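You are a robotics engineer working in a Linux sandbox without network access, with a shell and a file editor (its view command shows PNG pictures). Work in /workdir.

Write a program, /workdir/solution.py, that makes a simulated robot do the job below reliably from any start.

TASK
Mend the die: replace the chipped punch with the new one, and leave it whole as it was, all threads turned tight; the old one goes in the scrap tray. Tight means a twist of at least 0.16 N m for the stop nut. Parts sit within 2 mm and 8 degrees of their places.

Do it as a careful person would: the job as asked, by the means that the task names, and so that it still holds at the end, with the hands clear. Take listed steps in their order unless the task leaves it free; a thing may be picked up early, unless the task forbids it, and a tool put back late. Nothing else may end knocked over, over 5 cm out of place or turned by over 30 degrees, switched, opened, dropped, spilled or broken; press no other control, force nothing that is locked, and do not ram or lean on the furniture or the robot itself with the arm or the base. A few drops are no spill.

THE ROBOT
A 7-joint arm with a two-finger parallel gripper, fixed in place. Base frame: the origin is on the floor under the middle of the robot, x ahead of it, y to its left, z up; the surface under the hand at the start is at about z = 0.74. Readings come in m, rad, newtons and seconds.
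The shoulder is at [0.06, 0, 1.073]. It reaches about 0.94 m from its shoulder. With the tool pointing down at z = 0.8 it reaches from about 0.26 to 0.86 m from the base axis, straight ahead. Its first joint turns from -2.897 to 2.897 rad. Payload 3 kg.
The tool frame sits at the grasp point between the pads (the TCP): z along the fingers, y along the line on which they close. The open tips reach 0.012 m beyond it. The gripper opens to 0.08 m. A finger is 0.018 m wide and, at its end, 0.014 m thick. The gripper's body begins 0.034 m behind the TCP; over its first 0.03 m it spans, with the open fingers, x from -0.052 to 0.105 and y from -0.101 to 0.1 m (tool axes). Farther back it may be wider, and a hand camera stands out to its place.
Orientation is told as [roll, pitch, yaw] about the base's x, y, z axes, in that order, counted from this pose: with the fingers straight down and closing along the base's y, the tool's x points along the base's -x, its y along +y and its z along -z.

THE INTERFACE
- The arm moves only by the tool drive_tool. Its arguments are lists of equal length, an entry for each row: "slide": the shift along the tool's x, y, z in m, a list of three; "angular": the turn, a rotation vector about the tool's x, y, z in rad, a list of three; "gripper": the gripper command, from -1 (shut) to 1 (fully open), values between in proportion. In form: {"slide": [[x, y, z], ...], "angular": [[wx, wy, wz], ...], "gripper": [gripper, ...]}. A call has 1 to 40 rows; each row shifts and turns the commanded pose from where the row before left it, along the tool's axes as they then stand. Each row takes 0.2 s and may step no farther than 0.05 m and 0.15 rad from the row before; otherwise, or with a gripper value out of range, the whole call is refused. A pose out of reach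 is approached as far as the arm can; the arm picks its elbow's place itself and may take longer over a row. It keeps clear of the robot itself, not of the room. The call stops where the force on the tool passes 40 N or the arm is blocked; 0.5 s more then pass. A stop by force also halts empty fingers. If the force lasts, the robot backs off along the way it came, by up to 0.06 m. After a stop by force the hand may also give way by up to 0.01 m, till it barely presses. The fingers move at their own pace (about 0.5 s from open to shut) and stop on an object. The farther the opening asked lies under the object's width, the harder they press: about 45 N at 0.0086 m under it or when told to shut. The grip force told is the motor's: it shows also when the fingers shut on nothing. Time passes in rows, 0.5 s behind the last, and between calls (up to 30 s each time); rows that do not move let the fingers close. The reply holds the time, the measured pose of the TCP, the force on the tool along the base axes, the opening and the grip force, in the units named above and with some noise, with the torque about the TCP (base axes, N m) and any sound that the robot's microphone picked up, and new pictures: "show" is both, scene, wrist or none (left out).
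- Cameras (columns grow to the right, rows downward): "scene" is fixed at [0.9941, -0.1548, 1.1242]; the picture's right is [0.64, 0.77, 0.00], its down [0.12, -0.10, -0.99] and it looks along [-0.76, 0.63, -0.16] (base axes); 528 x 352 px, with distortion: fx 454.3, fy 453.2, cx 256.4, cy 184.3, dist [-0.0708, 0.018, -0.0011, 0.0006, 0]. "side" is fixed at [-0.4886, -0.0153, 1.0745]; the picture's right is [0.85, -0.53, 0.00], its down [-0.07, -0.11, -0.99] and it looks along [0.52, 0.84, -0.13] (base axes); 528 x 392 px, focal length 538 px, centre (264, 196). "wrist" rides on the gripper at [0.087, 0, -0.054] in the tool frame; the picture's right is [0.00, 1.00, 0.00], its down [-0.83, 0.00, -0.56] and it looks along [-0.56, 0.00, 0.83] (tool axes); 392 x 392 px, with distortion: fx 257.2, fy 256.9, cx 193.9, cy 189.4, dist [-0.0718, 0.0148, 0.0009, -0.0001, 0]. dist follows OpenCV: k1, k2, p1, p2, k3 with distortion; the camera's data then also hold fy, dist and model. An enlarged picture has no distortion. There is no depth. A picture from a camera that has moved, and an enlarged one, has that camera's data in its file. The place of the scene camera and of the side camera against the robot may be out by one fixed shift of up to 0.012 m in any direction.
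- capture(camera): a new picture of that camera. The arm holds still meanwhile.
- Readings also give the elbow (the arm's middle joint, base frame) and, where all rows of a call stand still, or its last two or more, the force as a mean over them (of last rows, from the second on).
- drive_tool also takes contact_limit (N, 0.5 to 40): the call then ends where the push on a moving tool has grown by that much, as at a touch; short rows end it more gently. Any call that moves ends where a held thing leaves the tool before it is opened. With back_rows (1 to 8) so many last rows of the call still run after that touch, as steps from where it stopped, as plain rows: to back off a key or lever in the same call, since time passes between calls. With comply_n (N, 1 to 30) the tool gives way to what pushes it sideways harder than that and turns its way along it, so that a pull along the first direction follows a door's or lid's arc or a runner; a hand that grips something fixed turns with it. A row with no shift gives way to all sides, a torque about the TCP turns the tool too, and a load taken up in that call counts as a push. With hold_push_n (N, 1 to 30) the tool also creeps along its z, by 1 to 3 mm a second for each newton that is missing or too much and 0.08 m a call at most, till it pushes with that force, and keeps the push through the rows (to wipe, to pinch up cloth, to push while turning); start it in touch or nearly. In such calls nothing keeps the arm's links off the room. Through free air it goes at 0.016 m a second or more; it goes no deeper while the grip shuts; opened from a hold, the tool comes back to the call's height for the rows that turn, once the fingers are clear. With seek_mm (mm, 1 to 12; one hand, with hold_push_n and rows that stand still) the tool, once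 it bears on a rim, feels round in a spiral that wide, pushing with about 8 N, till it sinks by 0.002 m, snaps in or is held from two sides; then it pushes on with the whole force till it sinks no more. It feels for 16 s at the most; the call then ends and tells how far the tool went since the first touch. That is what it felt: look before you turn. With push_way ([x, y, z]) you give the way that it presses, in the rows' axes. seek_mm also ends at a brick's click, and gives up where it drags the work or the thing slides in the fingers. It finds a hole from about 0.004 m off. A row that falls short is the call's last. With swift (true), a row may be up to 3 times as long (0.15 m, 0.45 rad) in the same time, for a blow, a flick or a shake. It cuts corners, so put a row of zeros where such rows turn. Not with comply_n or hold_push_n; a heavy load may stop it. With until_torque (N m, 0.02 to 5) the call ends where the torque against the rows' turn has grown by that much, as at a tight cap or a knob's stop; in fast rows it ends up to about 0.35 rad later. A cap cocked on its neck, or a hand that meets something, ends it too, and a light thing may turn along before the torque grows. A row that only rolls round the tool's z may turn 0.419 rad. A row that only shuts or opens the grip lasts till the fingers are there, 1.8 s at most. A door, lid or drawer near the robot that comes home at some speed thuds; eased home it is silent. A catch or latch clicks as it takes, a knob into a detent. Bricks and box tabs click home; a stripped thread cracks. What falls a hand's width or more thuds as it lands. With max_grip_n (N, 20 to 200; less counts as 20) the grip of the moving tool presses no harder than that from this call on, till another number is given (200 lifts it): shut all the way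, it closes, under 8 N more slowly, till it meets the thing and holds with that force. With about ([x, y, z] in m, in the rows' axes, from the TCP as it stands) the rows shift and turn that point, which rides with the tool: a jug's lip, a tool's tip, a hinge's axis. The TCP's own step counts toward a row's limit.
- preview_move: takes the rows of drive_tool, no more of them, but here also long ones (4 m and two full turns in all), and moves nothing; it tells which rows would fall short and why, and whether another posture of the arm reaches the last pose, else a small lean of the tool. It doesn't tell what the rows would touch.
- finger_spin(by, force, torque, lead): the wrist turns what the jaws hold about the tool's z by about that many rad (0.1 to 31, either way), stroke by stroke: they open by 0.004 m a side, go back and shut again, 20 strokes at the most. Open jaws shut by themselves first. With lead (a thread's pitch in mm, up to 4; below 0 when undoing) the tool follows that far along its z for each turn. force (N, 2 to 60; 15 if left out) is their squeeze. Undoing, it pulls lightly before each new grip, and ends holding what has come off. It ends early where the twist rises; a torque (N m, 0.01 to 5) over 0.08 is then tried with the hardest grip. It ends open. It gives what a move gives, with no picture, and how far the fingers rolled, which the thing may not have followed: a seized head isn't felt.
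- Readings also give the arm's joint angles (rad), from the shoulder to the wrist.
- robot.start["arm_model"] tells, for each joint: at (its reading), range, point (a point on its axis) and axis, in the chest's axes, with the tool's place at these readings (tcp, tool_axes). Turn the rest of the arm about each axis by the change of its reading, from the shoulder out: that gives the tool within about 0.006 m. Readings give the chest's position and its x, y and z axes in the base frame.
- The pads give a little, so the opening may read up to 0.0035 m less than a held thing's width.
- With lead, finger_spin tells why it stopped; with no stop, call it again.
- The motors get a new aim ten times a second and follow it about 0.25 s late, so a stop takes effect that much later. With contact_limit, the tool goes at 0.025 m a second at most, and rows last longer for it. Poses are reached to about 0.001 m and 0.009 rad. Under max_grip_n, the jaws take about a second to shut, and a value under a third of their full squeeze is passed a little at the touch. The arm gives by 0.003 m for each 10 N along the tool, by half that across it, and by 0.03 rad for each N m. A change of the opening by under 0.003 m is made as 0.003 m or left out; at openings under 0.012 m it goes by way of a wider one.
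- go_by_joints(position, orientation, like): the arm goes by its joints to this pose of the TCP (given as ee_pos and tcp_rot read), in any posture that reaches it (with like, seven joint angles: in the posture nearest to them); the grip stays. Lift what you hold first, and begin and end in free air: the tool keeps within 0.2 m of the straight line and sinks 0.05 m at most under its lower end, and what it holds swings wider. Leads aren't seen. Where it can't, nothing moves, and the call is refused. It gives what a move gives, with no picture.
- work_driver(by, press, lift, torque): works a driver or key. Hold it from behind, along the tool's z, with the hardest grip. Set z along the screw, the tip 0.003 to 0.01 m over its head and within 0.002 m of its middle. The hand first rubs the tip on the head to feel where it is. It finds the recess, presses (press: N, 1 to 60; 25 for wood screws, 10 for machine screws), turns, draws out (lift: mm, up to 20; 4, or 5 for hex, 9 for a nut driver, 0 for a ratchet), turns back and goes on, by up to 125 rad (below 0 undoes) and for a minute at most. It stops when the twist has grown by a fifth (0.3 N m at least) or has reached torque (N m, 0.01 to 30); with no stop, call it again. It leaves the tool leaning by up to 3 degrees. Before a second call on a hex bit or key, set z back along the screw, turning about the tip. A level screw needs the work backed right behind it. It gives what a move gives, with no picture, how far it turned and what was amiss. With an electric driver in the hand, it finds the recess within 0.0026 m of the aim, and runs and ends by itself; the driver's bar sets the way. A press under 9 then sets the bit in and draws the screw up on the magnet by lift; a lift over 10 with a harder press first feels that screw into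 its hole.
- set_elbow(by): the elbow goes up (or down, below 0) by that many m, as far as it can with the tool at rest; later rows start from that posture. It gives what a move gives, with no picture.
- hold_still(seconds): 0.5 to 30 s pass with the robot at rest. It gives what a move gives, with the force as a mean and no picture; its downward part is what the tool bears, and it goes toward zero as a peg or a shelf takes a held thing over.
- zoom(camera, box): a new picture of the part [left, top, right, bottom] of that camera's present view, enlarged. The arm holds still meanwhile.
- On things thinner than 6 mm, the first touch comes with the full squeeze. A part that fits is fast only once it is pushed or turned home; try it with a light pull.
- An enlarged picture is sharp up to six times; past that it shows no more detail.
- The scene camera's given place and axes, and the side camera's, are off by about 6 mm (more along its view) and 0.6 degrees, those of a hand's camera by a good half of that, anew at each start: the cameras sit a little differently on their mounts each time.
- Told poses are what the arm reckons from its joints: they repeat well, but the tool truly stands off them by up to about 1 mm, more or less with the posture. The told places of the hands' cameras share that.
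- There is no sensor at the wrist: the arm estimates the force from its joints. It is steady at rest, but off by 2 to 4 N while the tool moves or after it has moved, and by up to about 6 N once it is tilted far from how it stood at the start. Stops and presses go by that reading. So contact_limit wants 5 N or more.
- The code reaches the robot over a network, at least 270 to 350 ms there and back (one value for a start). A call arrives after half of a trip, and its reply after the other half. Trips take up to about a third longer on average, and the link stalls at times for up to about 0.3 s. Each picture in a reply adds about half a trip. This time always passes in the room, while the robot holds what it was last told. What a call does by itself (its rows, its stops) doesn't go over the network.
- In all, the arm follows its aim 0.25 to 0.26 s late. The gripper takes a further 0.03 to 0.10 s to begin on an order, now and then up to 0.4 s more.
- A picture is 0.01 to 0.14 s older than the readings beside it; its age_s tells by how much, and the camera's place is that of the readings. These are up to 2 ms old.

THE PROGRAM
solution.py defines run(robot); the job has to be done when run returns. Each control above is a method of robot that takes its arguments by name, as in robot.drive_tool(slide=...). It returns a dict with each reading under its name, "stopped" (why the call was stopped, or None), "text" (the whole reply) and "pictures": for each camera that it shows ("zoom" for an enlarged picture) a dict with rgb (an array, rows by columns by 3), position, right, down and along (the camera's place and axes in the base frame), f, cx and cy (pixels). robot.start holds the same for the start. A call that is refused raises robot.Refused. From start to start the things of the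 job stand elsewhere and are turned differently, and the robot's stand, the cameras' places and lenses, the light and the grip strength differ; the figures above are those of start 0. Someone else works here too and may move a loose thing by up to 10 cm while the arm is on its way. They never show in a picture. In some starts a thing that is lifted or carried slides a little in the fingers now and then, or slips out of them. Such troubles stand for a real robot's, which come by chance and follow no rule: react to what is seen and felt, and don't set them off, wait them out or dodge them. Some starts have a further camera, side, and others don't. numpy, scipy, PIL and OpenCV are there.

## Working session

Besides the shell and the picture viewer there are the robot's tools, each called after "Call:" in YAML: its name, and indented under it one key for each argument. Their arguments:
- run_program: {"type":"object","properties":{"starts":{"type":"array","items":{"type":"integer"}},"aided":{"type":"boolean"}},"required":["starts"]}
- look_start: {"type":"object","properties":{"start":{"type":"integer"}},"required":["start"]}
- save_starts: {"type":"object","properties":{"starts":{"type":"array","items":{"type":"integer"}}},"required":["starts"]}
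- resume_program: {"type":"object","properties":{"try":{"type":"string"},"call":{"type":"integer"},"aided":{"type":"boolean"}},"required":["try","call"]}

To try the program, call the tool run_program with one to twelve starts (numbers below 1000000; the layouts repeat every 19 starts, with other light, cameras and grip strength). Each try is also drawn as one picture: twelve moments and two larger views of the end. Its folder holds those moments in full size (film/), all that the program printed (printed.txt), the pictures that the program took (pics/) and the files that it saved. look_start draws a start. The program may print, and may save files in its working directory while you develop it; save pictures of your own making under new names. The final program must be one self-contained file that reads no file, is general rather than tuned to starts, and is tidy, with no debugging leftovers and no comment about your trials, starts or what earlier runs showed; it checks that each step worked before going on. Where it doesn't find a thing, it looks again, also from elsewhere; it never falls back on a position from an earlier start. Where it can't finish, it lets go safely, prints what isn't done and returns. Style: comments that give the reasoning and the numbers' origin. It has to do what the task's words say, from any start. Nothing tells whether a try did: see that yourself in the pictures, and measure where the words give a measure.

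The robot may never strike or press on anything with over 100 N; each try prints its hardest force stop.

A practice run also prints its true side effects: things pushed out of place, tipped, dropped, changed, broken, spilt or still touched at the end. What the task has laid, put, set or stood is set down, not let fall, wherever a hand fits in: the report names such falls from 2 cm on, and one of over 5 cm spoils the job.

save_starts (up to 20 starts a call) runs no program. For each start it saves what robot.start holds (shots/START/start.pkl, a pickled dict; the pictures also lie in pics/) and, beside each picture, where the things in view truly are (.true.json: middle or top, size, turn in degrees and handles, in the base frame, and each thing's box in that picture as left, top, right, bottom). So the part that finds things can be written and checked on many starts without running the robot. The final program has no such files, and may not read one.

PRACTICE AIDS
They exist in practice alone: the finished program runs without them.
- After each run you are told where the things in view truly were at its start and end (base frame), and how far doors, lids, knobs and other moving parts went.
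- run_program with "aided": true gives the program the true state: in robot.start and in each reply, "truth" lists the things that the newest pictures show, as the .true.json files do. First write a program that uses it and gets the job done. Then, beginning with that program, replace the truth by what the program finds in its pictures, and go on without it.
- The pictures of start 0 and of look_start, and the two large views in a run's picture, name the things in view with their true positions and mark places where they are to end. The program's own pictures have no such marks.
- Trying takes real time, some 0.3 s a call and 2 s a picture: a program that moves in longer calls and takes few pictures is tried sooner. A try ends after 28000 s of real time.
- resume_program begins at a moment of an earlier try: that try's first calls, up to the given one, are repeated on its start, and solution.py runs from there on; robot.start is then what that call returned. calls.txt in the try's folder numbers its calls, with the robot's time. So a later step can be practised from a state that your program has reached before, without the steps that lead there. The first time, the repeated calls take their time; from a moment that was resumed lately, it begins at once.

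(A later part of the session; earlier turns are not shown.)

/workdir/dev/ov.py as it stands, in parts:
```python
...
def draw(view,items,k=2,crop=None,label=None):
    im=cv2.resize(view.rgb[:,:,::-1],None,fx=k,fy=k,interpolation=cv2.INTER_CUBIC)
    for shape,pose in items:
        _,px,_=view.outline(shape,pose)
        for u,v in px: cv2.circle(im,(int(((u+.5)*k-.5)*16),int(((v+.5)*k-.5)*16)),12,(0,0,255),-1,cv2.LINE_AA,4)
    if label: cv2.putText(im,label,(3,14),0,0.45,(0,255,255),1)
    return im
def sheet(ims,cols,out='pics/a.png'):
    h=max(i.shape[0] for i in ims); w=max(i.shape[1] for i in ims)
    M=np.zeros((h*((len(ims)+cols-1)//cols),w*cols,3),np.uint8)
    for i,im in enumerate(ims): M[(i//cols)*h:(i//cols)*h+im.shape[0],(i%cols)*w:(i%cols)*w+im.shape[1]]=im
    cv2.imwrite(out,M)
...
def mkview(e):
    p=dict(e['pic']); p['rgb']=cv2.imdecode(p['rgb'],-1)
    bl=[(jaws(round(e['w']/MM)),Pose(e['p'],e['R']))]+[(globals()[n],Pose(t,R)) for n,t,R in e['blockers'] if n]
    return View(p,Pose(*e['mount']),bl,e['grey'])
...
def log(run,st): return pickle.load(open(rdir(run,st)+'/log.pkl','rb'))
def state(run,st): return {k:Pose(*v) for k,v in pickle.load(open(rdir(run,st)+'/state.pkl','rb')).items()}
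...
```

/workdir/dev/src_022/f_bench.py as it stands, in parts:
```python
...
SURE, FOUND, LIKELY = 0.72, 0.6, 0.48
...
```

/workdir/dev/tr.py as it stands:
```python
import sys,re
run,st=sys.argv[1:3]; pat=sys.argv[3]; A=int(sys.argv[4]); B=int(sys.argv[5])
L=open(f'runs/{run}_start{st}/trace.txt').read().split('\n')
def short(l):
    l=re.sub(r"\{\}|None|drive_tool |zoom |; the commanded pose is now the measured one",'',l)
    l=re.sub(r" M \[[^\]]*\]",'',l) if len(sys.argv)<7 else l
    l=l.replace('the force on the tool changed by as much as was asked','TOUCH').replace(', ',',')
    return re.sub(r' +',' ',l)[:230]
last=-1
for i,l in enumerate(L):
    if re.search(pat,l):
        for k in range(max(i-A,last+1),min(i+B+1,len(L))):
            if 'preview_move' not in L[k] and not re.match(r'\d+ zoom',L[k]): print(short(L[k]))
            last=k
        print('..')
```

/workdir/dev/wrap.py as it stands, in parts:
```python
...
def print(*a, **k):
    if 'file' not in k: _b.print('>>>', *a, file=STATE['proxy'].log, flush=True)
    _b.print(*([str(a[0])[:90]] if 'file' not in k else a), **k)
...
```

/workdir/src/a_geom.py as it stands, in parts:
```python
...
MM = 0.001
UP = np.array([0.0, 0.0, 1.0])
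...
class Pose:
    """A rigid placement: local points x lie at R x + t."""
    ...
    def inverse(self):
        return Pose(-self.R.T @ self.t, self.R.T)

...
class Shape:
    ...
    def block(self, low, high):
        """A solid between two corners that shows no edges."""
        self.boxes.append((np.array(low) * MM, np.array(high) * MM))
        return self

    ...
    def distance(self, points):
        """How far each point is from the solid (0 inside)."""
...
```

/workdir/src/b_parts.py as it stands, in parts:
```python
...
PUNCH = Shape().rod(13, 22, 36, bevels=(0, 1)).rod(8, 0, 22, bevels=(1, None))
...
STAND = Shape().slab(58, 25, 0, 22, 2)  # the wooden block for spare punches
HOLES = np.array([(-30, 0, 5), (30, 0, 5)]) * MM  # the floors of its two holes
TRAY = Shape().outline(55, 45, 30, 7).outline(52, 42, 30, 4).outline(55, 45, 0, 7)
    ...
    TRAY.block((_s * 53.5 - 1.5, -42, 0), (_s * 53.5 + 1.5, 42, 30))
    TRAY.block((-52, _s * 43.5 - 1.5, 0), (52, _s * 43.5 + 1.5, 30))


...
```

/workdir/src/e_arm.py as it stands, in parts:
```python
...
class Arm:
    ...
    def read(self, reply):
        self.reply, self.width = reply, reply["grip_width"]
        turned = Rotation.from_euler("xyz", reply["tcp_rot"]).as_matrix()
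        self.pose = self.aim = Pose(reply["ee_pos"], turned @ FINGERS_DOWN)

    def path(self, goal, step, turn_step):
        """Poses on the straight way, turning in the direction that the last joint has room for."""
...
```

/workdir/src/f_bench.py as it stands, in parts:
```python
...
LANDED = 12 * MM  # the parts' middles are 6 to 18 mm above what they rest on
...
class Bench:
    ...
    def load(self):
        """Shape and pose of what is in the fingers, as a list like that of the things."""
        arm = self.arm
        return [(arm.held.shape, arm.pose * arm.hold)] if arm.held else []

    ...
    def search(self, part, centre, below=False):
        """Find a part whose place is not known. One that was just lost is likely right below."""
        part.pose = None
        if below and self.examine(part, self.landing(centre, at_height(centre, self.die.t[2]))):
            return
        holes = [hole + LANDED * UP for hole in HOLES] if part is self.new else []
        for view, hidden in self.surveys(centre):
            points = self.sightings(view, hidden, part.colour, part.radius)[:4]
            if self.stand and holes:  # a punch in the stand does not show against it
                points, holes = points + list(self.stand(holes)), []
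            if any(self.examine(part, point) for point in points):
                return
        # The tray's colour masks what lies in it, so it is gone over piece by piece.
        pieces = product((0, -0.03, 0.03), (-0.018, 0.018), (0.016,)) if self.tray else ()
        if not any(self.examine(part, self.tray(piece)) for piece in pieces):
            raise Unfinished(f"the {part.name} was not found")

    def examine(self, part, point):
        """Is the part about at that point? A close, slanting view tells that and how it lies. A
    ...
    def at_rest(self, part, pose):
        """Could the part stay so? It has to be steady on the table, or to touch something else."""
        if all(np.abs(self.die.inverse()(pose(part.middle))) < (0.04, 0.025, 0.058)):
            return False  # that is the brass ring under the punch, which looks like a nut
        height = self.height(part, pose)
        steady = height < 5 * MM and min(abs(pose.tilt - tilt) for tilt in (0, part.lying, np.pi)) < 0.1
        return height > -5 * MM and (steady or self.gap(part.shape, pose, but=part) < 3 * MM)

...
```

Call:
run_program:
  starts: [1,2,3,5,10,11]

```text
start 1: the program ran to its end; ended at 218 s after 120 calls; force stops 0; side effects: none; picture: runs/028_start1/film.png
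truly, at the start (base frame, m): die ring middle [0.659, 0.21, 0.769], turned -90.0 degrees; die spring middle [0.659, 0.262, 0.778], turned -90.0 degrees; die spring middle [0.659, 0.158, 0.778], turned -90.0 degrees; punch plate middle [0.66, 0.21, 0.803], turned -90.0 degrees; punch middle [0.752, 0.316, 0.758], turned 132.0 degrees; backing pad middle [0.66, 0.21, 0.824], turned -90.0 degrees; shank plate middle [0.66, 0.21, 0.847], turned -90.0 degrees; stop nut middle [0.659, 0.262, 0.847], turned -90.0 degrees; stop nut middle [0.66, 0.158, 0.847], turned -90.0 degrees; chipped punch middle [0.66, 0.21, 0.804], turned -90.0 degrees; die scrap top [0.679, -0.125, 0.744], turned -90.0 degrees
truly, at the end (base frame, m): die ring middle [0.659, 0.21, 0.769], turned -90.0 degrees; die spring middle [0.659, 0.262, 0.778], turned -90.0 degrees; die spring middle [0.659, 0.158, 0.778], turned -90.0 degrees; punch plate middle [0.66, 0.21, 0.803], turned -90.0 degrees; punch middle [0.55, 0.211, 0.758], turned 131.0 degrees; backing pad middle [0.66, 0.21, 0.824], turned -90.0 degrees; shank plate middle [0.66, 0.21, 0.847], turned -90.0 degrees; stop nut middle [0.659, 0.262, 0.847], turned -90.0 degrees; stop nut middle [0.66, 0.158, 0.847], turned -90.0 degrees; chipped punch middle [0.66, 0.21, 0.804], turned -90.0 degrees; die scrap top [0.679, -0.125, 0.744], turned -90.0 degrees; punch stand middle [0.76, 0.02, 0.751], turned -90.0 degrees; die leaflet middle [0.915, 0.192, 0.873], turned -88.0 degrees; scrap tray middle [0.679, -0.125, 0.755], turned -90.0 degrees
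stand [0.759 0.02  0.74 ] hole -30
STOWED [-30.   -0.4   6.6]
FOUND [-29.6  -0.5   7. ] tilt 0 in 14 calls
The die is mended.

start 2: the program ran to its end; ended at 198 s after 120 calls; force stops 0; side effects: none; picture: runs/028_start2/film.png
truly, at the start (base frame, m): die ring middle [0.659, 0.41, 0.769], turned -90.0 degrees; die spring middle [0.659, 0.462, 0.778], turned -90.0 degrees; die spring middle [0.659, 0.358, 0.778], turned -90.0 degrees; punch plate middle [0.66, 0.41, 0.803], turned -90.0 degrees; punch middle [0.788, 0.329, 0.758], turned -145.0 degrees; backing pad middle [0.66, 0.41, 0.824], turned -90.0 degrees; shank plate middle [0.66, 0.41, 0.847], turned -90.0 degrees; stop nut middle [0.659, 0.462, 0.847], turned -90.0 degrees; stop nut middle [0.659, 0.358, 0.847], turned -90.0 degrees; chipped punch middle [0.66, 0.41, 0.804], turned -90.0 degrees; die scrap top [0.679, 0.075, 0.744], turned -90.0 degrees
truly, at the end (base frame, m): die ring middle [0.659, 0.41, 0.769], turned -90.0 degrees; die spring middle [0.659, 0.462, 0.778], turned -90.0 degrees; die spring middle [0.659, 0.358, 0.778], turned -90.0 degrees; punch plate middle [0.66, 0.41, 0.803], turned -90.0 degrees; punch middle [0.551, 0.411, 0.758], turned -160.0 degrees; backing pad middle [0.66, 0.41, 0.824], turned -90.0 degrees; shank plate middle [0.66, 0.41, 0.847], turned -90.0 degrees; stop nut middle [0.659, 0.462, 0.847], turned -90.0 degrees; stop nut middle [0.659, 0.358, 0.847], turned -90.0 degrees; chipped punch middle [0.66, 0.41, 0.804], turned -90.0 degrees; die scrap top [0.679, 0.075, 0.744], turned -90.0 degrees; punch stand middle [0.76, 0.22, 0.751], turned -90.0 degrees; die leaflet middle [0.933, 0.428, 0.873], turned -86.0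 degrees; scrap tray middle [0.679, 0.075, 0.755], turned -90.0 degrees
stand [0.76  0.221 0.741] hole -30
STOWED [-30.2  -0.6   6.2]
FOUND [-30.9  -1.1   5.9] tilt 0 in 14 calls
The die is mended.

start 3: the program ran to its end; ended at 1937 s after 619 calls; force stops 0; side effects: none; picture: runs/028_start3/film.png
truly, at the start (base frame, m): die ring middle [0.65, -0.353, 0.769], turned -135.0 degrees; die spring middle [0.687, -0.316, 0.778], turned -135.0 degrees; die spring middle [0.613, -0.39, 0.778], turned -135.0 degrees; punch plate middle [0.65, -0.353, 0.803], turned -135.0 degrees; punch middle [0.491, -0.442, 0.758], turned 7.0 degrees; backing pad middle [0.65, -0.353, 0.824], turned -135.0 degrees; shank plate middle [0.65, -0.353, 0.847], turned -135.0 degrees; stop nut middle [0.687, -0.316, 0.847], turned -135.0 degrees; stop nut middle [0.613, -0.39, 0.847], turned -135.0 degrees; chipped punch middle [0.65, -0.353, 0.804], turned -135.0 degrees; die scrap top [0.427, -0.604, 0.744], turned -135.0 degrees
truly, at the end (base frame, m): die ring middle [0.65, -0.353, 0.769], turned -135.0 degrees; die spring middle [0.687, -0.316, 0.778], turned -135.0 degrees; die spring middle [0.613, -0.39, 0.778], turned -135.0 degrees; punch plate middle [0.65, -0.353, 0.803], turned -135.0 degrees; punch middle [0.608, -0.537, 0.764], turned 7.0 degrees; backing pad middle [0.65, -0.353, 0.824], turned -135.0 degrees; shank plate middle [0.65, -0.353, 0.847], turned -135.0 degrees; stop nut middle [0.687, -0.316, 0.847], turned -135.0 degrees; stop nut middle [0.613, -0.39, 0.847], turned -135.0 degrees; chipped punch middle [0.65, -0.353, 0.804], turned -135.0 degrees; die scrap top [0.427, -0.604, 0.744], turned -135.0 degrees;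 punch stand middle [0.587, -0.558, 0.751], turned -135.0 degrees; scrap tray middle [0.427, -0.604, 0.755], turned -135.0 degrees; die leaflet middle [0.76, -0.62, 0.873], turned -128.0 degrees
stand [ 0.586 -0.558  0.74 ] hole 30
new punch: there is no room to grip it
STOWED [30.  -0.2  6.5]
FOUND [-32.8   3.   33.5] tilt 179 in 26 calls
new punch: there is no room to grip it
new punch: there is no room to grip it
new punch: there is no room to grip it
new punch: there is no room to grip it
new punch: there is no room to grip it
new punch: there is no room to grip it
new punch: there is no room to grip it
new punch: there is no room to grip it
new punch: there is no room to grip it
new punch: there is no room to grip it
new punch: there is no room to grip it
new punch: there is no room to grip it
Stopped: the new punch would not go to its place. Not done: take out.

start 5: the program ran to its end; ended at 250 s after 134 calls; force stops 0; side effects: none; picture: runs/028_start5/film.png
truly, at the start (base frame, m): die ring middle [0.659, 0.41, 0.769], turned -90.0 degrees; die spring middle [0.659, 0.462, 0.778], turned -90.0 degrees; die spring middle [0.659, 0.358, 0.778], turned -90.0 degrees; punch plate middle [0.659, 0.41, 0.803], turned -90.0 degrees; punch middle [0.711, 0.365, 0.758], turned -63.0 degrees; backing pad middle [0.659, 0.41, 0.824], turned -90.0 degrees; shank plate middle [0.659, 0.41, 0.847], turned -90.0 degrees; stop nut middle [0.659, 0.462, 0.847], turned -90.0 degrees; stop nut middle [0.659, 0.358, 0.847], turned -90.0 degrees; chipped punch middle [0.659, 0.41, 0.804], turned -90.0 degrees; die scrap top [0.641, 0.242, 0.744], turned -14.0 degrees; scrap tray middle [0.641, 0.242, 0.755], turned -14.0 degrees
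truly, at the end (base frame, m): die ring middle [0.659, 0.41, 0.769], turned -90.0 degrees; die spring middle [0.659, 0.462, 0.778], turned -90.0 degrees; die spring middle [0.659, 0.358, 0.778], turned -90.0 degrees; punch plate middle [0.659, 0.41, 0.803], turned -90.0 degrees; punch middle [0.549, 0.41, 0.758], turned 68.0 degrees; backing pad middle [0.659, 0.41, 0.824], turned -90.0 degrees; shank plate middle [0.659, 0.41, 0.847], turned -90.0 degrees; stop nut middle [0.659, 0.462, 0.847], turned -90.0 degrees; stop nut middle [0.659, 0.358, 0.847], turned -90.0 degrees; chipped punch middle [0.659, 0.41, 0.804], turned -90.0 degrees; die scrap top [0.641, 0.242, 0.744], turned -14.0 degrees; scrap tray middle [0.641, 0.242, 0.755], turned -14.0 degrees; punch stand middle [0.759, 0.222, 0.751], turned -90.0 degrees; die leaflet middle [0.897, 0.361, 0.873], turned -90.0 degrees
stand [0.76 0.22 0.74] hole -30
STOWED [-29.5   0.3   6.4]
FOUND [-29.5  -0.    6.5] tilt 0 in 14 calls
The die is mended.

start 10: the program ran to its end; ended at 228 s after 132 calls; force stops 0; side effects: none; picture: runs/028_start10/film.png
truly, at the start (base frame, m): die ring middle [0.609, 0.36, 0.769], turned -90.0 degrees; die spring middle [0.609, 0.412, 0.778], turned -90.0 degrees; die spring middle [0.609, 0.308, 0.778], turned -90.0 degrees; punch plate middle [0.609, 0.36, 0.803], turned -90.0 degrees; punch middle [0.707, 0.357, 0.758], turned 60.0 degrees; backing pad middle [0.609, 0.36, 0.824], turned -90.0 degrees; shank plate middle [0.609, 0.36, 0.847], turned -90.0 degrees; stop nut middle [0.609, 0.412, 0.847], turned -90.0 degrees; stop nut middle [0.609, 0.308, 0.847], turned -90.0 degrees; chipped punch middle [0.609, 0.36, 0.804], turned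 -90.0 degrees; die scrap top [0.629, 0.025, 0.744], turned -90.0 degrees
truly, at the end (base frame, m): die ring middle [0.609, 0.36, 0.769], turned -90.0 degrees; die spring middle [0.609, 0.412, 0.778], turned -90.0 degrees; die spring middle [0.609, 0.308, 0.778], turned -90.0 degrees; punch plate middle [0.609, 0.36, 0.803], turned -90.0 degrees; punch middle [0.5, 0.361, 0.758], turned -151.0 degrees; backing pad middle [0.609, 0.36, 0.824], turned -90.0 degrees; shank plate middle [0.609, 0.36, 0.847], turned -90.0 degrees; stop nut middle [0.609, 0.412, 0.847], turned -90.0 degrees; stop nut middle [0.609, 0.308, 0.847], turned -90.0 degrees; chipped punch middle [0.609, 0.36, 0.804], turned -90.0 degrees; punch stand middle [0.71, 0.171, 0.751], turned -89.0 degrees; die leaflet middle [0.862, 0.262, 0.873], turned -94.0 degrees; scrap tray middle [0.629, 0.025, 0.755], turned -90.0 degrees
stand [0.709 0.17  0.74 ] hole -30
STOWED [-29.6  -1.2   6.7]
FOUND [-29.7  -1.1   6.9] tilt 0 in 26 calls
The die is mended.

start 11: the program ran to its end; ended at 205 s after 120 calls; force stops 0; side effects: none; picture: runs/028_start11/film.png
truly, at the start (base frame, m): die ring middle [0.659, -0.09, 0.769], turned -90.0 degrees; die spring middle [0.659, -0.038, 0.778], turned -90.0 degrees; die spring middle [0.659, -0.142, 0.778], turned -90.0 degrees; punch plate middle [0.66, -0.09, 0.803], turned -90.0 degrees; punch middle [0.685, 0.013, 0.758], turned 103.0 degrees; backing pad middle [0.66, -0.09, 0.824], turned -90.0 degrees; shank plate middle [0.66, -0.09, 0.847], turned -90.0 degrees; stop nut middle [0.66, -0.038, 0.847], turned -90.0 degrees; stop nut middle [0.66, -0.142, 0.847], turned -90.0 degrees; chipped punch middle [0.66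, -0.09, 0.804], turned -90.0 degrees; die scrap top [0.679, -0.425, 0.744], turned -90.0 degrees
truly, at the end (base frame, m): die ring middle [0.659, -0.09, 0.769], turned -90.0 degrees; die spring middle [0.659, -0.038, 0.778], turned -90.0 degrees; die spring middle [0.659, -0.142, 0.778], turned -90.0 degrees; punch plate middle [0.66, -0.09, 0.803], turned -90.0 degrees; punch middle [0.55, -0.09, 0.758], turned 76.0 degrees; backing pad middle [0.66, -0.09, 0.824], turned -90.0 degrees; shank plate middle [0.66, -0.09, 0.847], turned -90.0 degrees; stop nut middle [0.66, -0.038, 0.847], turned -90.0 degrees; stop nut middle [0.66, -0.142, 0.847], turned -90.0 degrees; chipped punch middle [0.66, -0.09, 0.804], turned -90.0 degrees; die scrap top [0.679, -0.425, 0.744], turned -90.0 degrees; punch stand middle [0.76, -0.28, 0.751], turned -90.0 degrees; die leaflet middle [0.941, -0.098, 0.873], turned -88.0 degrees; scrap tray middle [0.679, -0.425, 0.755], turned -90.0 degrees
stand [ 0.76  -0.281  0.74 ] hole -30
STOWED [-29.3  -0.2   6.6]
FOUND [-29.5  -0.2   6.7] tilt 0 in 14 calls
The die is mended.
```

```bash
cd /workdir && cat dev/ov.py | head -60; python dev/tr.py 028 3 'STOWED' 0 45 | cut -c1-170 | grep -v "go/\|travel" | head -50; python dev/tr.py 028 3 'no room' 14 0 | cut -c1-170 | head -24
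```

```text
import pickle,glob,sys,os,time
for f in sorted(glob.glob('src/*.py')): exec(open(f).read())
np.set_printoptions(precision=4,suppress=True,linewidth=160)
def draw(view,items,k=2,crop=None,label=None):
    im=cv2.resize(view.rgb[:,:,::-1],None,fx=k,fy=k,interpolation=cv2.INTER_CUBIC)
    for shape,pose in items:
        _,px,_=view.outline(shape,pose)
        for u,v in px: cv2.circle(im,(int(((u+.5)*k-.5)*16),int(((v+.5)*k-.5)*16)),12,(0,0,255),-1,cv2.LINE_AA,4)
    if label: cv2.putText(im,label,(3,14),0,0.45,(0,255,255),1)
    return im
def sheet(ims,cols,out='pics/a.png'):
    h=max(i.shape[0] for i in ims); w=max(i.shape[1] for i in ims)
    M=np.zeros((h*((len(ims)+cols-1)//cols),w*cols,3),np.uint8)
    for i,im in enumerate(ims): M[(i//cols)*h:(i//cols)*h+im.shape[0],(i%cols)*w:(i%cols)*w+im.shape[1]]=im
    cv2.imwrite(out,M)
def load(run): return pickle.load(open(sorted(glob.glob(f'runs/{run}*'))[-1]+'/log.pkl','rb'))
def mkview(e):
    p=dict(e['pic']); p['rgb']=cv2.imdecode(p['rgb'],-1)
    bl=[(jaws(round(e['w']/MM)),Pose(e['p'],e['R']))]+[(globals()[n],Pose(t,R)) for n,t,R in e['blockers'] if n]
    return View(p,Pose(*e['mount']),bl,e['grey'])
def rdir(run,st): return f'runs/{run}_start{st}'
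def log(run,st): return pickle.load(open(rdir(run,st)+'/log.pkl','rb'))
def state(run,st): return {k:Pose(*v) for k,v in pickle.load(open(rdir(run,st)+'/state.pkl','rb')).items()}
def snaps(run,st): return pickle.load(open(rdir(run,st)+'/snaps.pkl','rb'))
def bench_of(sn):
    class A: held=None
    b=Bench(None,A(),None); P=lambda v: v and Pose(*v)
    b.die,b.tray,b.stand=P(sn['die']),P(sn['tray']),P(sn['stand'])
    if sn['card']: b.card=(Shape().block(np.array(sn['card'][0][0])/MM,np.array(sn['card'][0][1])/MM),P(sn['card'][1]))
    for p,v in zip(b.parts,sn['parts']): p.pose=P(v)
    return b
>>> STOWED [30. -0.2 6.5]
102 _stow/withdraw/rise/go t 224.3 [0.608,-0.5384,0.8579] [0.004,0.0,-0.78] F [-0.7,0.0,-0.3] w 0.0377 0.1 
103 _stow/withdraw/rise/go t 225.9 [0.6074,-0.5384,0.9251] [0.01,0.004,-0.78] F [-1.3,-0.2,-0.6] w 0.0377 0.1 
 fit spot_block STAND 0.93 at [ 0.5861 -0.559 0.7398] moved [2.9 3.1 0. ] tilt 0.0 turn [ 0. 0. 45.]
 fit any_pose PUNCH 0.30 at [ 0.5594 -0.6048 0.7462] moved [ -5.5 -24.5 1.5] tilt 6.9 turn [ 6.9 0.2 -0. ]
 fit any_pose PUNCH 0.77 at [ 0.5619 -0.5828 0.7734] moved [-3. -2.6 -7.3] tilt 179.4 turn [0.3 0.5 0. ]
 fit any_pose PUNCH 0.67 at [ 0.5623 -0.5706 0.7475] moved [-16.8 -4.6 -5.1] tilt 79.0 turn [-84.5 -0.2 16. ]
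114 <genexpr>/view_from/rise/go t 250.1 [0.5561,-0.5869,0.9251] [-0.002,0.196,0.744] F [-0.5,0.4,0.8] w 0.0795 0.0 
 fit any_pose PUNCH 0.31 at [ 0.5673 -0.6051 0.7487] moved [ 5.3 -22.5 4. ] tilt 5.0 turn [-0.7 -4.9 0. ]
 fit any_pose PUNCH 0.76 at [ 0.5675 -0.5836 0.7735] moved [ 5.6 -0.9 -7.2] tilt 179.1 turn [ 0.8 0.6 -0. ]
 fit any_pose PUNCH 0.50 at [ 0.5809 -0.605 0.7543] moved [ 4.8 -36.7 1.8] tilt 79.6 turn [ 88.7 1.8 -18.1]
120 <genexpr>/view_from/rise/go t 263.1 [0.5678,-0.5919,0.9248] [0.0,0.194,2.239] F [-1.6,0.5,-0.6] w 0.0795 0.0 
 fit any_pose PUNCH 0.33 at [ 0.5531 -0.5993 0.7426] moved [-14.4 -16.1 -2.1] tilt 1.8 turn [-0.9 -1.6 -0. ]
 fit any_pose PUNCH 0.77 at [ 0.5606 -0.5796 0.7733] moved [-6.9 3.6 -7.5] tilt 179.2 turn [0.3 0.8 0. ]
 fit any_pose PUNCH 0.46 at [ 0.5414 -0.5651 0.7506] moved [-40.3 4. -1.9] tilt 77.2 turn [-86. 0.3 19.8]
126 surveys/view_from/rise/go t 277.2 [0.5563,-0.5819,0.9253] [-0.004,0.192,-0.054] F [-1.4,-1.1,-0.7] w 0.0795 0.1 
 fit spot_block TRAY 0.90 at [ 0.4263 -0.6054 0.7398] moved [-2.6 1. 0. ] tilt 0.0 turn [ 0. 0. 43.9]
 fit spot_block STAND 0.90 at [ 0.5859 -0.5584 0.7398] moved [2. 2.4 0. ] tilt 0.0 turn [ 0. 0. 45.3]
>>> FOUND [-32.8 3. 33.5] tilt 179 in 26 calls
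>>> new punch: there is no room to grip it
..
 fit spot_block TRAY 0.90 at [ 0.4259 -0.6048 0.7398] moved [-2.9 1.4 0. ] tilt 0.0 turn [ 0. 0. 45.1]
 fit spot_block STAND 0.91 at [ 0.5858 -0.5584 0.7398] moved [-0.7 -0.1 0. ] tilt 0.0 turn [ 0. 0. 45.1]
56 surveys/view_from/travel/go t 93.8 [0.6356,-0.3512,1.0255] [0.002,0.599,2.553] F [-1.4,0.9,-0.4] w 0.0799 0.1 
 fit spot_block STAND 0.93 at [ 0.5861 -0.559 0.7398] moved [1.5 2.3 0. ] tilt 0.0 turn [ 0. 0. 45.]
60 surveys/view_from/travel/go t 98.7 [0.5578,-0.5286,1.026] [-0.005,0.6,2.283] F [-0.7,1.6,-0.4] w 0.0799 0.1 
 fit spot_block TRAY 0.91 at [ 0.4272 -0.6054 0.7398] moved [-5.4 2.4 0. ] tilt 0.0 turn [ 0. 0. 43.4]
 fit spot_block STAND 0.91 at [ 0.5858 -0.5582 0.7398] moved [-0.7 -0.5 0. ] tilt 0.0 turn [ 0. 0. 45.]
>>> stand [ 0.586 -0.558 0.74 ] hole 30
>>> new punch: there is no room to grip it
..
122 <genexpr>/view_from/travel/go t 268.2 [0.5565,-0.5812,0.925] [0.005,0.19,-0.056] F [-0.5,-1.1,-0.9] w 0.0795 0.0 
123 <genexpr>/view_from/travel/go t 269.7 [0.5568,-0.5817,0.8893] [-0.004,0.192,-0.056] F [-0.9,-1.1,0.0] w 0.0795 0.1 
 fit any_pose PUNCH 0.33 at [ 0.5531 -0.5993 0.7426] moved [-14.4 -16.1 -2.1] tilt 1.8 turn [-0.9 -1.6 -0. ]
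 fit any_pose PUNCH 0.77 at [ 0.5606 -0.5796 0.7733] moved [-6.9 3.6 -7.5] tilt 179.2 turn [0.3 0.8 0. ]
 fit any_pose PUNCH 0.46 at [ 0.5414 -0.5651 0.7506] moved [-40.3 4. -1.9] tilt 77.2 turn [-86. 0.3 19.8]
126 surveys/view_from/rise/go t 277.2 [0.5563,-0.5819,0.9253] [-0.004,0.192,-0.054] F [-1.4,-1.1,-0.7] w 0.0795 0.1 
128 surveys/view_from/travel/go t 283.1 [0.5344,-0.5483,1.0264] [0.0,0.593,2.243] F [-2.0,1.7,0.7] w 0.0795 0.0 
 fit spot_block TRAY 0.90 at [ 0.4263 -0.6054 0.7398] moved [-2.6 1. 0. ] tilt 0.0 turn [ 0. 0. 43.9]
 fit spot_block STAND 0.90 at [ 0.5859 -0.5584 0.7398] moved [2. 2.4 0. ] tilt 0.0 turn [ 0. 0. 45.3]
>>> FOUND [-32.8 3. 33.5] tilt 179 in 26 calls
>>> new punch: there is no room to grip it
..
154 <genexpr>/view_from/travel/go t 379.2 [0.5569,-0.5813,0.9251] [0.0,0.192,-0.054] F [-0.7,-0.9,-0.6] w 0.0795 0.0 
155 <genexpr>/view_from/travel/go t 380.7 [0.5572,-0.5815,0.8891] [0.0,0.195,-0.052] F [-2.3,-0.3,0.5] w 0.0795 0.0 
```

```bash
cd /workdir && cat > dev/t33.py <<'E'
exec(open('dev/ov.py').read())
ims=[]
for e in log('028',3):
    if e['tag']=='any_pose' and 104<e['n']<126:
        f=max(e['fits'],key=lambda f:f[3]); ims.append(draw(mkview(e),[(PUNCH,Pose(f[1],f[2]))],k=1,label=f"{e['n']} {f[3]:.2f}"))
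for e in log('028',1):
    if e['tag']=='any_pose' and e['n']>70:
        f=max(e['fits'],key=lambda f:f[3]); ims.append(draw(mkview(e),[(PUNCH,Pose(f[1],f[2]))],k=1,label=f"start 1: {e['n']} {f[3]:.2f}"))
sheet(ims,4,'pics/hole.png')
E
python dev/t33.py
```

```text
(no output)
```

View /workdir/pics/hole.png

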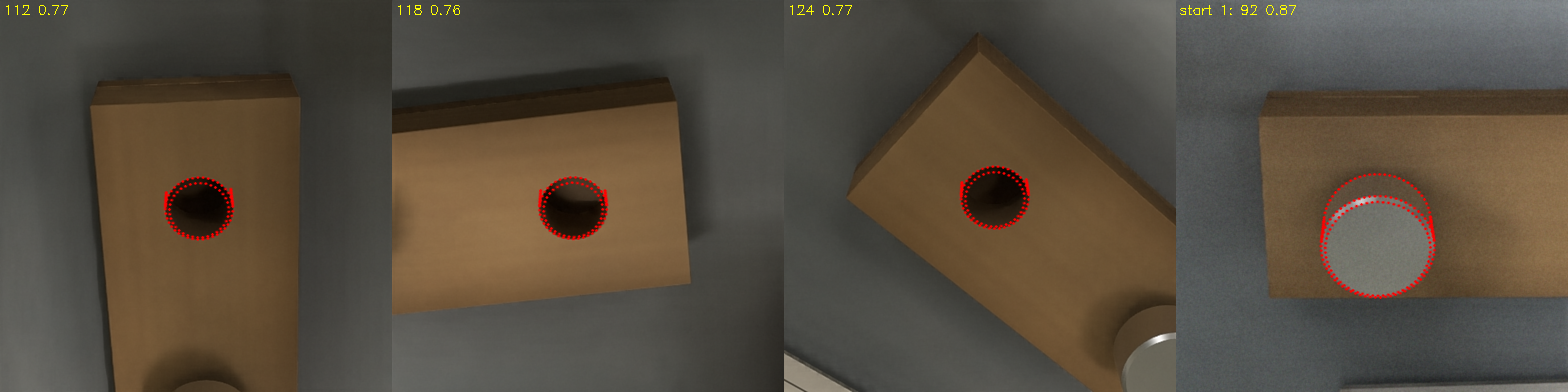

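```bash
cd /workdir && cp dev/src_026/f_bench.py src/f_bench.py && python - <<'E'
p='src/f_bench.py'; s=open(p).read()
old='''        # The tray's colour masks what lies in it, so it is gone over piece by piece.
        pieces = product((0, -0.03, 0.03), (-0.018, 0.018), (0.016,)) if self.tray else ()
        if not any(self.examine(part, self.tray(piece)) for piece in pieces):
'''
new='''        # Tray and stand mask what is in them, so they are gone over piece by piece.
        pieces = [pose(floor) for pose, floors in ((self.tray, TRAY_FLOOR), (self.stand, HOLES))
                  if pose for floor in floors]
        if not any(self.examine(part, piece + LANDED * UP) for piece in pieces):
'''
assert old in s; s=s.replace(old,new)
old='''            return False  # that is the brass ring under the punch, which looks like a nut
'''
new=old+'''        if self.stand and pose.tilt > 0.1 and STAND.distance((self.stand.inverse() * pose)([part.middle]))[0] < 4 * MM:
            return False  # that is an empty hole in the stand, which looks like the tip of a punch
'''
assert old in s; s=s.replace(old,new)
s=s.replace('''        if all(np.abs(self.die.inverse()(pose(part.middle))) < (0.04, 0.025, 0.058)):
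''','''        middle = pose([part.middle])
        if np.all(np.abs(self.die.inverse()(middle)) < (0.04, 0.025, 0.058)):
''').replace("STAND.distance((self.stand.inverse() * pose)([part.middle]))[0]","STAND.distance(self.stand.inverse()(middle))[0]")
open(p,'w').write(s)
p='src/b_parts.py'; s=open(p).read()
old='''    TRAY.block((-52, _s * 43.5 - 1.5, 0), (52, _s * 43.5 + 1.5, 30))
'''
assert old in s
s=s.replace(old,old+"TRAY_FLOOR = np.array(list(product((0, -30, 30), (-18, 18), (4,)))) * MM  # a close look apart\n")
open(p,'w').write(s)
E
diff -ru dev/src_026 src
cat > dev/t34.py <<'E'
# which logged fits does the new rule reject?
exec(open('dev/ov.py').read())
n=0
for d in sorted(glob.glob('runs/0[12]*_start*')):
    if not (os.path.exists(d+'/log.pkl') and os.path.exists(d+'/state.pkl')): continue
    try: L=pickle.load(open(d+'/log.pkl','rb'))
    except Exception as x: continue
    for e in L:
        st=[Pose(t,R) for nme,t,R in e.get('blockers',[]) if nme=='STAND']
        if e['tag']!='any_pose' or not st: continue
        for f in e['fits']:
            if f[0] not in ('PUNCH','NUT','PAD','PLATE'): continue
            sh=globals()[f[0]]; pose=Pose(f[1],f[2]); mid=pose([(sh.points.min(0)+sh.points.max(0))/2]); n+=1
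            if pose.tilt>0.1 and STAND.distance(st[0].inverse()(mid))[0]<4*MM and f[3]>LIKELY: print(d,e['n'],f[0],round(f[3],2),round(np.degrees(pose.tilt)),np.round(st[0].inverse()(mid)[0]/MM))
print(n,'fits')
E
OMP_NUM_THREADS=1 python dev/t34.py | awk '{k=$1; c[k]++; if(c[k]<=3) print} END{}' | head -40; ./mk.sh dev dev/stow.py
```

```text
diff -ru dev/src_026/b_parts.py src/b_parts.py
--- dev/src_026/b_parts.py	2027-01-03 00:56:28.026464602 +0000
+++ src/b_parts.py	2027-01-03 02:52:21.931440759 +0000
@@ -22,11 +22,13 @@
 WHOLE = Shape().join(FRAME).join(PAD, z=78).join(PLATE, z=90).join(NUT, POST, z=101).join(NUT, -POST, z=101)
 
 STAND = Shape().slab(58, 25, 0, 22, 2)  # the wooden block for spare punches
+HOLES = np.array([(-30, 0, 5), (30, 0, 5)]) * MM  # the floors of its two holes
 TRAY = Shape().outline(55, 45, 30, 7).outline(52, 42, 30, 4).outline(55, 45, 0, 7)
 TRAY.block((-53, -43, 0), (53, 43, 4))
 for _s in (-1, 1):
     TRAY.block((_s * 53.5 - 1.5, -42, 0), (_s * 53.5 + 1.5, 42, 30))
     TRAY.block((-52, _s * 43.5 - 1.5, 0), (52, _s * 43.5 + 1.5, 30))
+TRAY_FLOOR = np.array(list(product((0, -30, 30), (-18, 18), (4,)))) * MM  # a close look apart
 
 
 @lru_cache
diff -ru dev/src_026/f_bench.py src/f_bench.py
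--- dev/src_026/f_bench.py	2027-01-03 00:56:28.029342334 +0000
+++ src/f_bench.py	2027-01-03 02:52:21.930799319 +0000
@@ -214,9 +214,10 @@
             points = self.sightings(view, hidden, part.colour, part.radius)
             if any(self.examine(part, point) for point in points[:4]):
                 return
-        # The tray's colour masks what lies in it, so it is gone over piece by piece.
-        pieces = product((0, -0.03, 0.03), (-0.018, 0.018), (0.016,)) if self.tray else ()
-        if not any(self.examine(part, self.tray(piece)) for piece in pieces):
+        # Tray and stand mask what is in them, so they are gone over piece by piece.
+        pieces = [pose(floor) for pose, floors in ((self.tray, TRAY_FLOOR), (self.stand, HOLES))
+                  if pose for floor in floors]
+        if not any(self.examine(part, piece + LANDED * UP) for piece in pieces):
             raise Unfinished(f"the {part.name} was not found")
 
     def examine(self, part, point):
@@ -275,8 +276,11 @@
 
     def at_rest(self, part, pose):
         """Could the part stay so? It has to be steady on the table, or to touch something else."""
-        if all(np.abs(self.die.inverse()(pose(part.middle))) < (0.04, 0.025, 0.058)):
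+        middle = pose([part.middle])
+        if np.all(np.abs(self.die.inverse()(middle)) < (0.04, 0.025, 0.058)):
             return False  # that is the brass ring under the punch, which looks like a nut
+        if self.stand and pose.tilt > 0.1 and STAND.distance(self.stand.inverse()(middle))[0] < 4 * MM:
+            return False  # that is an empty hole in the stand, which looks like the tip of a punch
         height = self.height(part, pose)
         steady = height < 5 * MM and min(abs(pose.tilt - tilt) for tilt in (0, part.lying, np.pi)) < 0.1
         return height > -5 * MM and (steady or self.gap(part.shape, pose, but=part) < 3 * MM)
runs/028_start1 92 PUNCH 0.67 82 [-41. -16.  11.]
runs/028_start11 92 PUNCH 0.55 80 [-40. -12.  16.]
runs/028_start3 36 PUNCH 0.78 179 [-34.   1.  15.]
runs/028_start3 36 PUNCH 0.67 79 [-24.  -9.  13.]
runs/028_start3 42 PUNCH 0.77 179 [-30.  -4.  16.]
1640 fits
1629 solution.py
```

Call:
run_program:
  starts: [3,1,10,13,18,2]

```text
start 3: the program ran to its end; ended at 2125 s after 473 calls; force stops 0; side effects: none; picture: runs/029_start3/film.png
truly, at the start (base frame, m): die ring middle [0.65, -0.353, 0.769], turned -135.0 degrees; die spring middle [0.687, -0.316, 0.778], turned -135.0 degrees; die spring middle [0.613, -0.39, 0.778], turned -135.0 degrees; punch plate middle [0.65, -0.353, 0.803], turned -135.0 degrees; punch middle [0.491, -0.442, 0.758], turned 7.0 degrees; backing pad middle [0.65, -0.353, 0.824], turned -135.0 degrees; shank plate middle [0.65, -0.353, 0.847], turned -135.0 degrees; stop nut middle [0.687, -0.316, 0.847], turned -135.0 degrees; stop nut middle [0.613, -0.39, 0.847], turned -135.0 degrees; chipped punch middle [0.65, -0.353, 0.804], turned -135.0 degrees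; die scrap top [0.427, -0.604, 0.744], turned -135.0 degrees
truly, at the end (base frame, m): die ring middle [0.65, -0.353, 0.769], turned -135.0 degrees; die spring middle [0.687, -0.316, 0.778], turned -135.0 degrees; die spring middle [0.613, -0.39, 0.778], turned -135.0 degrees; punch plate middle [0.65, -0.353, 0.803], turned -135.0 degrees; punch middle [0.572, -0.276, 0.758], turned 7.0 degrees; backing pad middle [0.65, -0.353, 0.824], turned -135.0 degrees; shank plate middle [0.65, -0.353, 0.847], turned -135.0 degrees; stop nut middle [0.687, -0.316, 0.847], turned -135.0 degrees; stop nut middle [0.613, -0.39, 0.847], turned -135.0 degrees; chipped punch middle [0.65, -0.353, 0.804], turned -135.0 degrees; die scrap top [0.427, -0.604, 0.744], turned -135.0 degrees; punch stand middle [0.585, -0.56, 0.751], turned -135.0 degrees; die leaflet middle [0.76, -0.62, 0.873], turned -128.0 degrees; scrap tray middle [0.427, -0.604, 0.755], turned -135.0 degrees
stand [ 0.586 -0.558  0.739] hole 30
STOWED [29.5 -1.1  6.5]
FOUND [29.2 -0.6  6.6] tilt 0 in 379 calls
The die is mended.

start 1: the program ran to its end; ended at 2054 s after 470 calls; force stops 0; side effects: none; picture: runs/029_start1/film.png
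truly, at the start (base frame, m): die ring middle [0.659, 0.21, 0.769], turned -90.0 degrees; die spring middle [0.659, 0.262, 0.778], turned -90.0 degrees; die spring middle [0.659, 0.158, 0.778], turned -90.0 degrees; punch plate middle [0.66, 0.21, 0.803], turned -90.0 degrees; punch middle [0.752, 0.316, 0.758], turned 132.0 degrees; backing pad middle [0.66, 0.21, 0.824], turned -90.0 degrees; shank plate middle [0.66, 0.21, 0.847], turned -90.0 degrees; stop nut middle [0.659, 0.262, 0.847], turned -90.0 degrees; stop nut middle [0.66, 0.158, 0.847], turned -90.0 degrees; chipped punch middle [0.66, 0.21, 0.804], turned -90.0 degrees; die scrap top [0.679, -0.125, 0.744], turned -90.0 degrees
truly, at the end (base frame, m): die ring middle [0.659, 0.21, 0.769], turned -90.0 degrees; die spring middle [0.659, 0.262, 0.778], turned -90.0 degrees; die spring middle [0.659, 0.158, 0.778], turned -90.0 degrees; punch plate middle [0.66, 0.21, 0.803], turned -90.0 degrees; punch middle [0.549, 0.21, 0.758], turned 129.0 degrees; backing pad middle [0.66, 0.21, 0.824], turned -90.0 degrees; shank plate middle [0.66, 0.21, 0.847], turned -90.0 degrees; stop nut middle [0.659, 0.262, 0.847], turned -90.0 degrees; stop nut middle [0.66, 0.158, 0.847], turned -90.0 degrees; chipped punch middle [0.66, 0.21, 0.804], turned -90.0 degrees; die scrap top [0.679, -0.125, 0.744], turned -90.0 degrees; punch stand middle [0.762, 0.02, 0.751], turned -92.0 degrees; die leaflet middle [0.915, 0.192, 0.873], turned -88.0 degrees; scrap tray middle [0.679, -0.125, 0.755], turned -90.0 degrees
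stand [0.759 0.02  0.74 ] hole -30
STOWED [-29.4  -2.    6.7]
FOUND [-29.5  -0.5   6.9] tilt 0 in 361 calls
The die is mended.

start 10: the program ran to its end; ended at 1387 s after 350 calls; force stops 0; side effects: none; picture: runs/029_start10/film.png
truly, at the start (base frame, m): die ring middle [0.609, 0.36, 0.769], turned -90.0 degrees; die spring middle [0.609, 0.412, 0.778], turned -90.0 degrees; die spring middle [0.609, 0.308, 0.778], turned -90.0 degrees; punch plate middle [0.609, 0.36, 0.803], turned -90.0 degrees; punch middle [0.707, 0.357, 0.758], turned 60.0 degrees; backing pad middle [0.609, 0.36, 0.824], turned -90.0 degrees; shank plate middle [0.609, 0.36, 0.847], turned -90.0 degrees; stop nut middle [0.609, 0.412, 0.847], turned -90.0 degrees; stop nut middle [0.609, 0.308, 0.847], turned -90.0 degrees; chipped punch middle [0.609, 0.36, 0.804], turned -90.0 degrees; die scrap top [0.629, 0.025, 0.744], turned -90.0 degrees
truly, at the end (base frame, m): die ring middle [0.609, 0.36, 0.769], turned -90.0 degrees; die spring middle [0.609, 0.412, 0.778], turned -90.0 degrees; die spring middle [0.609, 0.308, 0.778], turned -90.0 degrees; punch plate middle [0.609, 0.36, 0.803], turned -90.0 degrees; punch middle [0.5, 0.361, 0.758], turned -151.0 degrees; backing pad middle [0.609, 0.36, 0.824], turned -90.0 degrees; shank plate middle [0.609, 0.36, 0.847], turned -90.0 degrees; stop nut middle [0.609, 0.412, 0.847], turned -90.0 degrees; stop nut middle [0.609, 0.308, 0.847], turned -90.0 degrees; chipped punch middle [0.609, 0.36, 0.804], turned -90.0 degrees; punch stand middle [0.71, 0.17, 0.751], turned -89.0 degrees; die leaflet middle [0.862, 0.262, 0.873], turned -94.0 degrees; scrap tray middle [0.629, 0.025, 0.755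], turned -90.0 degrees
stand [0.709 0.17  0.74 ] hole -30
STOWED [-29.5  -1.5   6.8]
FOUND [-30.   -0.8   7.3] tilt 0 in 244 calls
The die is mended.

start 13: the program ran to its end; ended at 3158 s after 686 calls; force stops 2, the hardest at 45 N; side effects: none; picture: runs/029_start13/film.png
truly, at the start (base frame, m): die ring middle [0.659, 0.11, 0.769], turned -90.0 degrees; die spring middle [0.659, 0.162, 0.778], turned -90.0 degrees; die spring middle [0.659, 0.058, 0.778], turned -90.0 degrees; punch plate middle [0.66, 0.11, 0.803], turned -90.0 degrees; punch middle [0.748, 0.253, 0.758], turned -1.0 degrees; backing pad middle [0.66, 0.11, 0.824], turned -90.0 degrees; shank plate middle [0.66, 0.11, 0.847], turned -90.0 degrees; stop nut middle [0.66, 0.162, 0.847], turned -90.0 degrees; stop nut middle [0.66, 0.058, 0.847], turned -90.0 degrees; chipped punch middle [0.66, 0.11, 0.804], turned -90.0 degrees; die scrap top [0.679, -0.225, 0.744], turned -90.0 degrees
truly, at the end (base frame, m): die ring middle [0.659, 0.11, 0.769], turned -90.0 degrees; die spring middle [0.659, 0.162, 0.778], turned -90.0 degrees; die spring middle [0.659, 0.058, 0.778], turned -90.0 degrees; punch plate middle [0.66, 0.11, 0.803], turned -90.0 degrees; punch middle [0.76, -0.109, 0.764], turned -1.0 degrees; shank plate middle [0.66, 0.11, 0.847], turned -90.0 degrees; stop nut middle [0.66, 0.162, 0.847], turned -90.0 degrees; stop nut middle [0.66, 0.058, 0.847], turned -90.0 degrees; die scrap top [0.679, -0.225, 0.744], turned -90.0 degrees
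stand [ 0.761 -0.079  0.739] hole -30
STOWED [-30.1   0.9   6.6]
Stopped: the arm fell short of its aim. Not done: refind; take out.

start 18: the program ran to its end; ended at 2584 s after 649 calls; force stops 0; side effects: none; picture: runs/029_start18/film.png
truly, at the start (base frame, m): die ring middle [0.659, 0.31, 0.769], turned -90.0 degrees; die spring middle [0.659, 0.362, 0.778], turned -90.0 degrees; die spring middle [0.659, 0.258, 0.778], turned -90.0 degrees; punch plate middle [0.66, 0.31, 0.803], turned -90.0 degrees; punch middle [0.75, 0.336, 0.758], turned 156.0 degrees; backing pad middle [0.66, 0.31, 0.824], turned -90.0 degrees; shank plate middle [0.66, 0.31, 0.847], turned -90.0 degrees; stop nut middle [0.659, 0.362, 0.847], turned -90.0 degrees; stop nut middle [0.659, 0.258, 0.847], turned -90.0 degrees; chipped punch middle [0.66, 0.31, 0.804], turned -90.0 degrees; die scrap top [0.679, -0.025, 0.744], turned -90.0 degrees
truly, at the end (base frame, m): die ring middle [0.659, 0.31, 0.769], turned -90.0 degrees; die spring middle [0.659, 0.362, 0.778], turned -90.0 degrees; die spring middle [0.659, 0.258, 0.778], turned -90.0 degrees; punch plate middle [0.66, 0.31, 0.803], turned -90.0 degrees; punch middle [0.76, 0.15, 0.764], turned -52.0 degrees; backing pad middle [0.66, 0.31, 0.824], turned -90.0 degrees; shank plate middle [0.66, 0.31, 0.847], turned -90.0 degrees; stop nut middle [0.659, 0.362, 0.847], turned -90.0 degrees; stop nut middle [0.659, 0.258, 0.847], turned -90.0 degrees; chipped punch middle [0.66, 0.31, 0.804], turned -90.0 degrees; die scrap top [0.679, -0.025, 0.744], turned -90.0 degrees
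stand [0.76  0.12  0.741] hole 30
STOWED [31.  -0.7  6.7]
FOUND [-219.1  525.8    7.5] tilt 77 in 246 calls
new punch: it is not where it should be
new punch: stopped in row 3: the arm was blocked (arm near the robot's body); the commande
new punch: the arm fell short of its aim
new punch: the arm fell short of its aim
new punch: the arm fell short of its aim
new punch: the arm fell short of its aim
new punch: the arm fell short of its aim
new punch: the arm fell short of its aim
new punch: the arm fell short of its aim
new punch: the arm fell short of its aim
new punch: the arm fell short of its aim
new punch: the arm fell short of its aim
Stopped: the new punch would not go to its place. Not done: take out.

start 2: the program ran to its end; ended at 1772 s after 439 calls; force stops 0; side effects: none; picture: runs/029_start2/film.png
truly, at the start (base frame, m): die ring middle [0.659, 0.41, 0.769], turned -90.0 degrees; die spring middle [0.659, 0.462, 0.778], turned -90.0 degrees; die spring middle [0.659, 0.358, 0.778], turned -90.0 degrees; punch plate middle [0.66, 0.41, 0.803], turned -90.0 degrees; punch middle [0.788, 0.329, 0.758], turned -145.0 degrees; backing pad middle [0.66, 0.41, 0.824], turned -90.0 degrees; shank plate middle [0.66, 0.41, 0.847], turned -90.0 degrees; stop nut middle [0.659, 0.462, 0.847], turned -90.0 degrees; stop nut middle [0.659, 0.358, 0.847], turned -90.0 degrees; chipped punch middle [0.66, 0.41, 0.804], turned -90.0 degrees; die scrap top [0.679, 0.075, 0.744], turned -90.0 degrees
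truly, at the end (base frame, m): die ring middle [0.659, 0.41, 0.769], turned -90.0 degrees; die spring middle [0.659, 0.462, 0.778], turned -90.0 degrees; die spring middle [0.659, 0.358, 0.778], turned -90.0 degrees; punch plate middle [0.66, 0.41, 0.803], turned -90.0 degrees; punch middle [0.549, 0.41, 0.758], turned -158.0 degrees; backing pad middle [0.66, 0.41, 0.824], turned -90.0 degrees; shank plate middle [0.66, 0.41, 0.847], turned -90.0 degrees; stop nut middle [0.659, 0.462, 0.847], turned -90.0 degrees; stop nut middle [0.659, 0.358, 0.847], turned -90.0 degrees; chipped punch middle [0.66, 0.41, 0.804], turned -90.0 degrees; die scrap top [0.679, 0.075, 0.744], turned -90.0 degrees; punch stand middle [0.759, 0.22, 0.751], turned -90.0 degrees; die leaflet middle [0.933, 0.428, 0.873], turned -86.0 degrees; scrap tray middle [0.679, 0.075, 0.755], turned -90.0 degrees
stand [0.76  0.221 0.741] hole -30
STOWED [-29.3  -2.6   6.1]
FOUND [-30.5  -1.6   7.2] tilt 0 in 312 calls
The die is mended.
```

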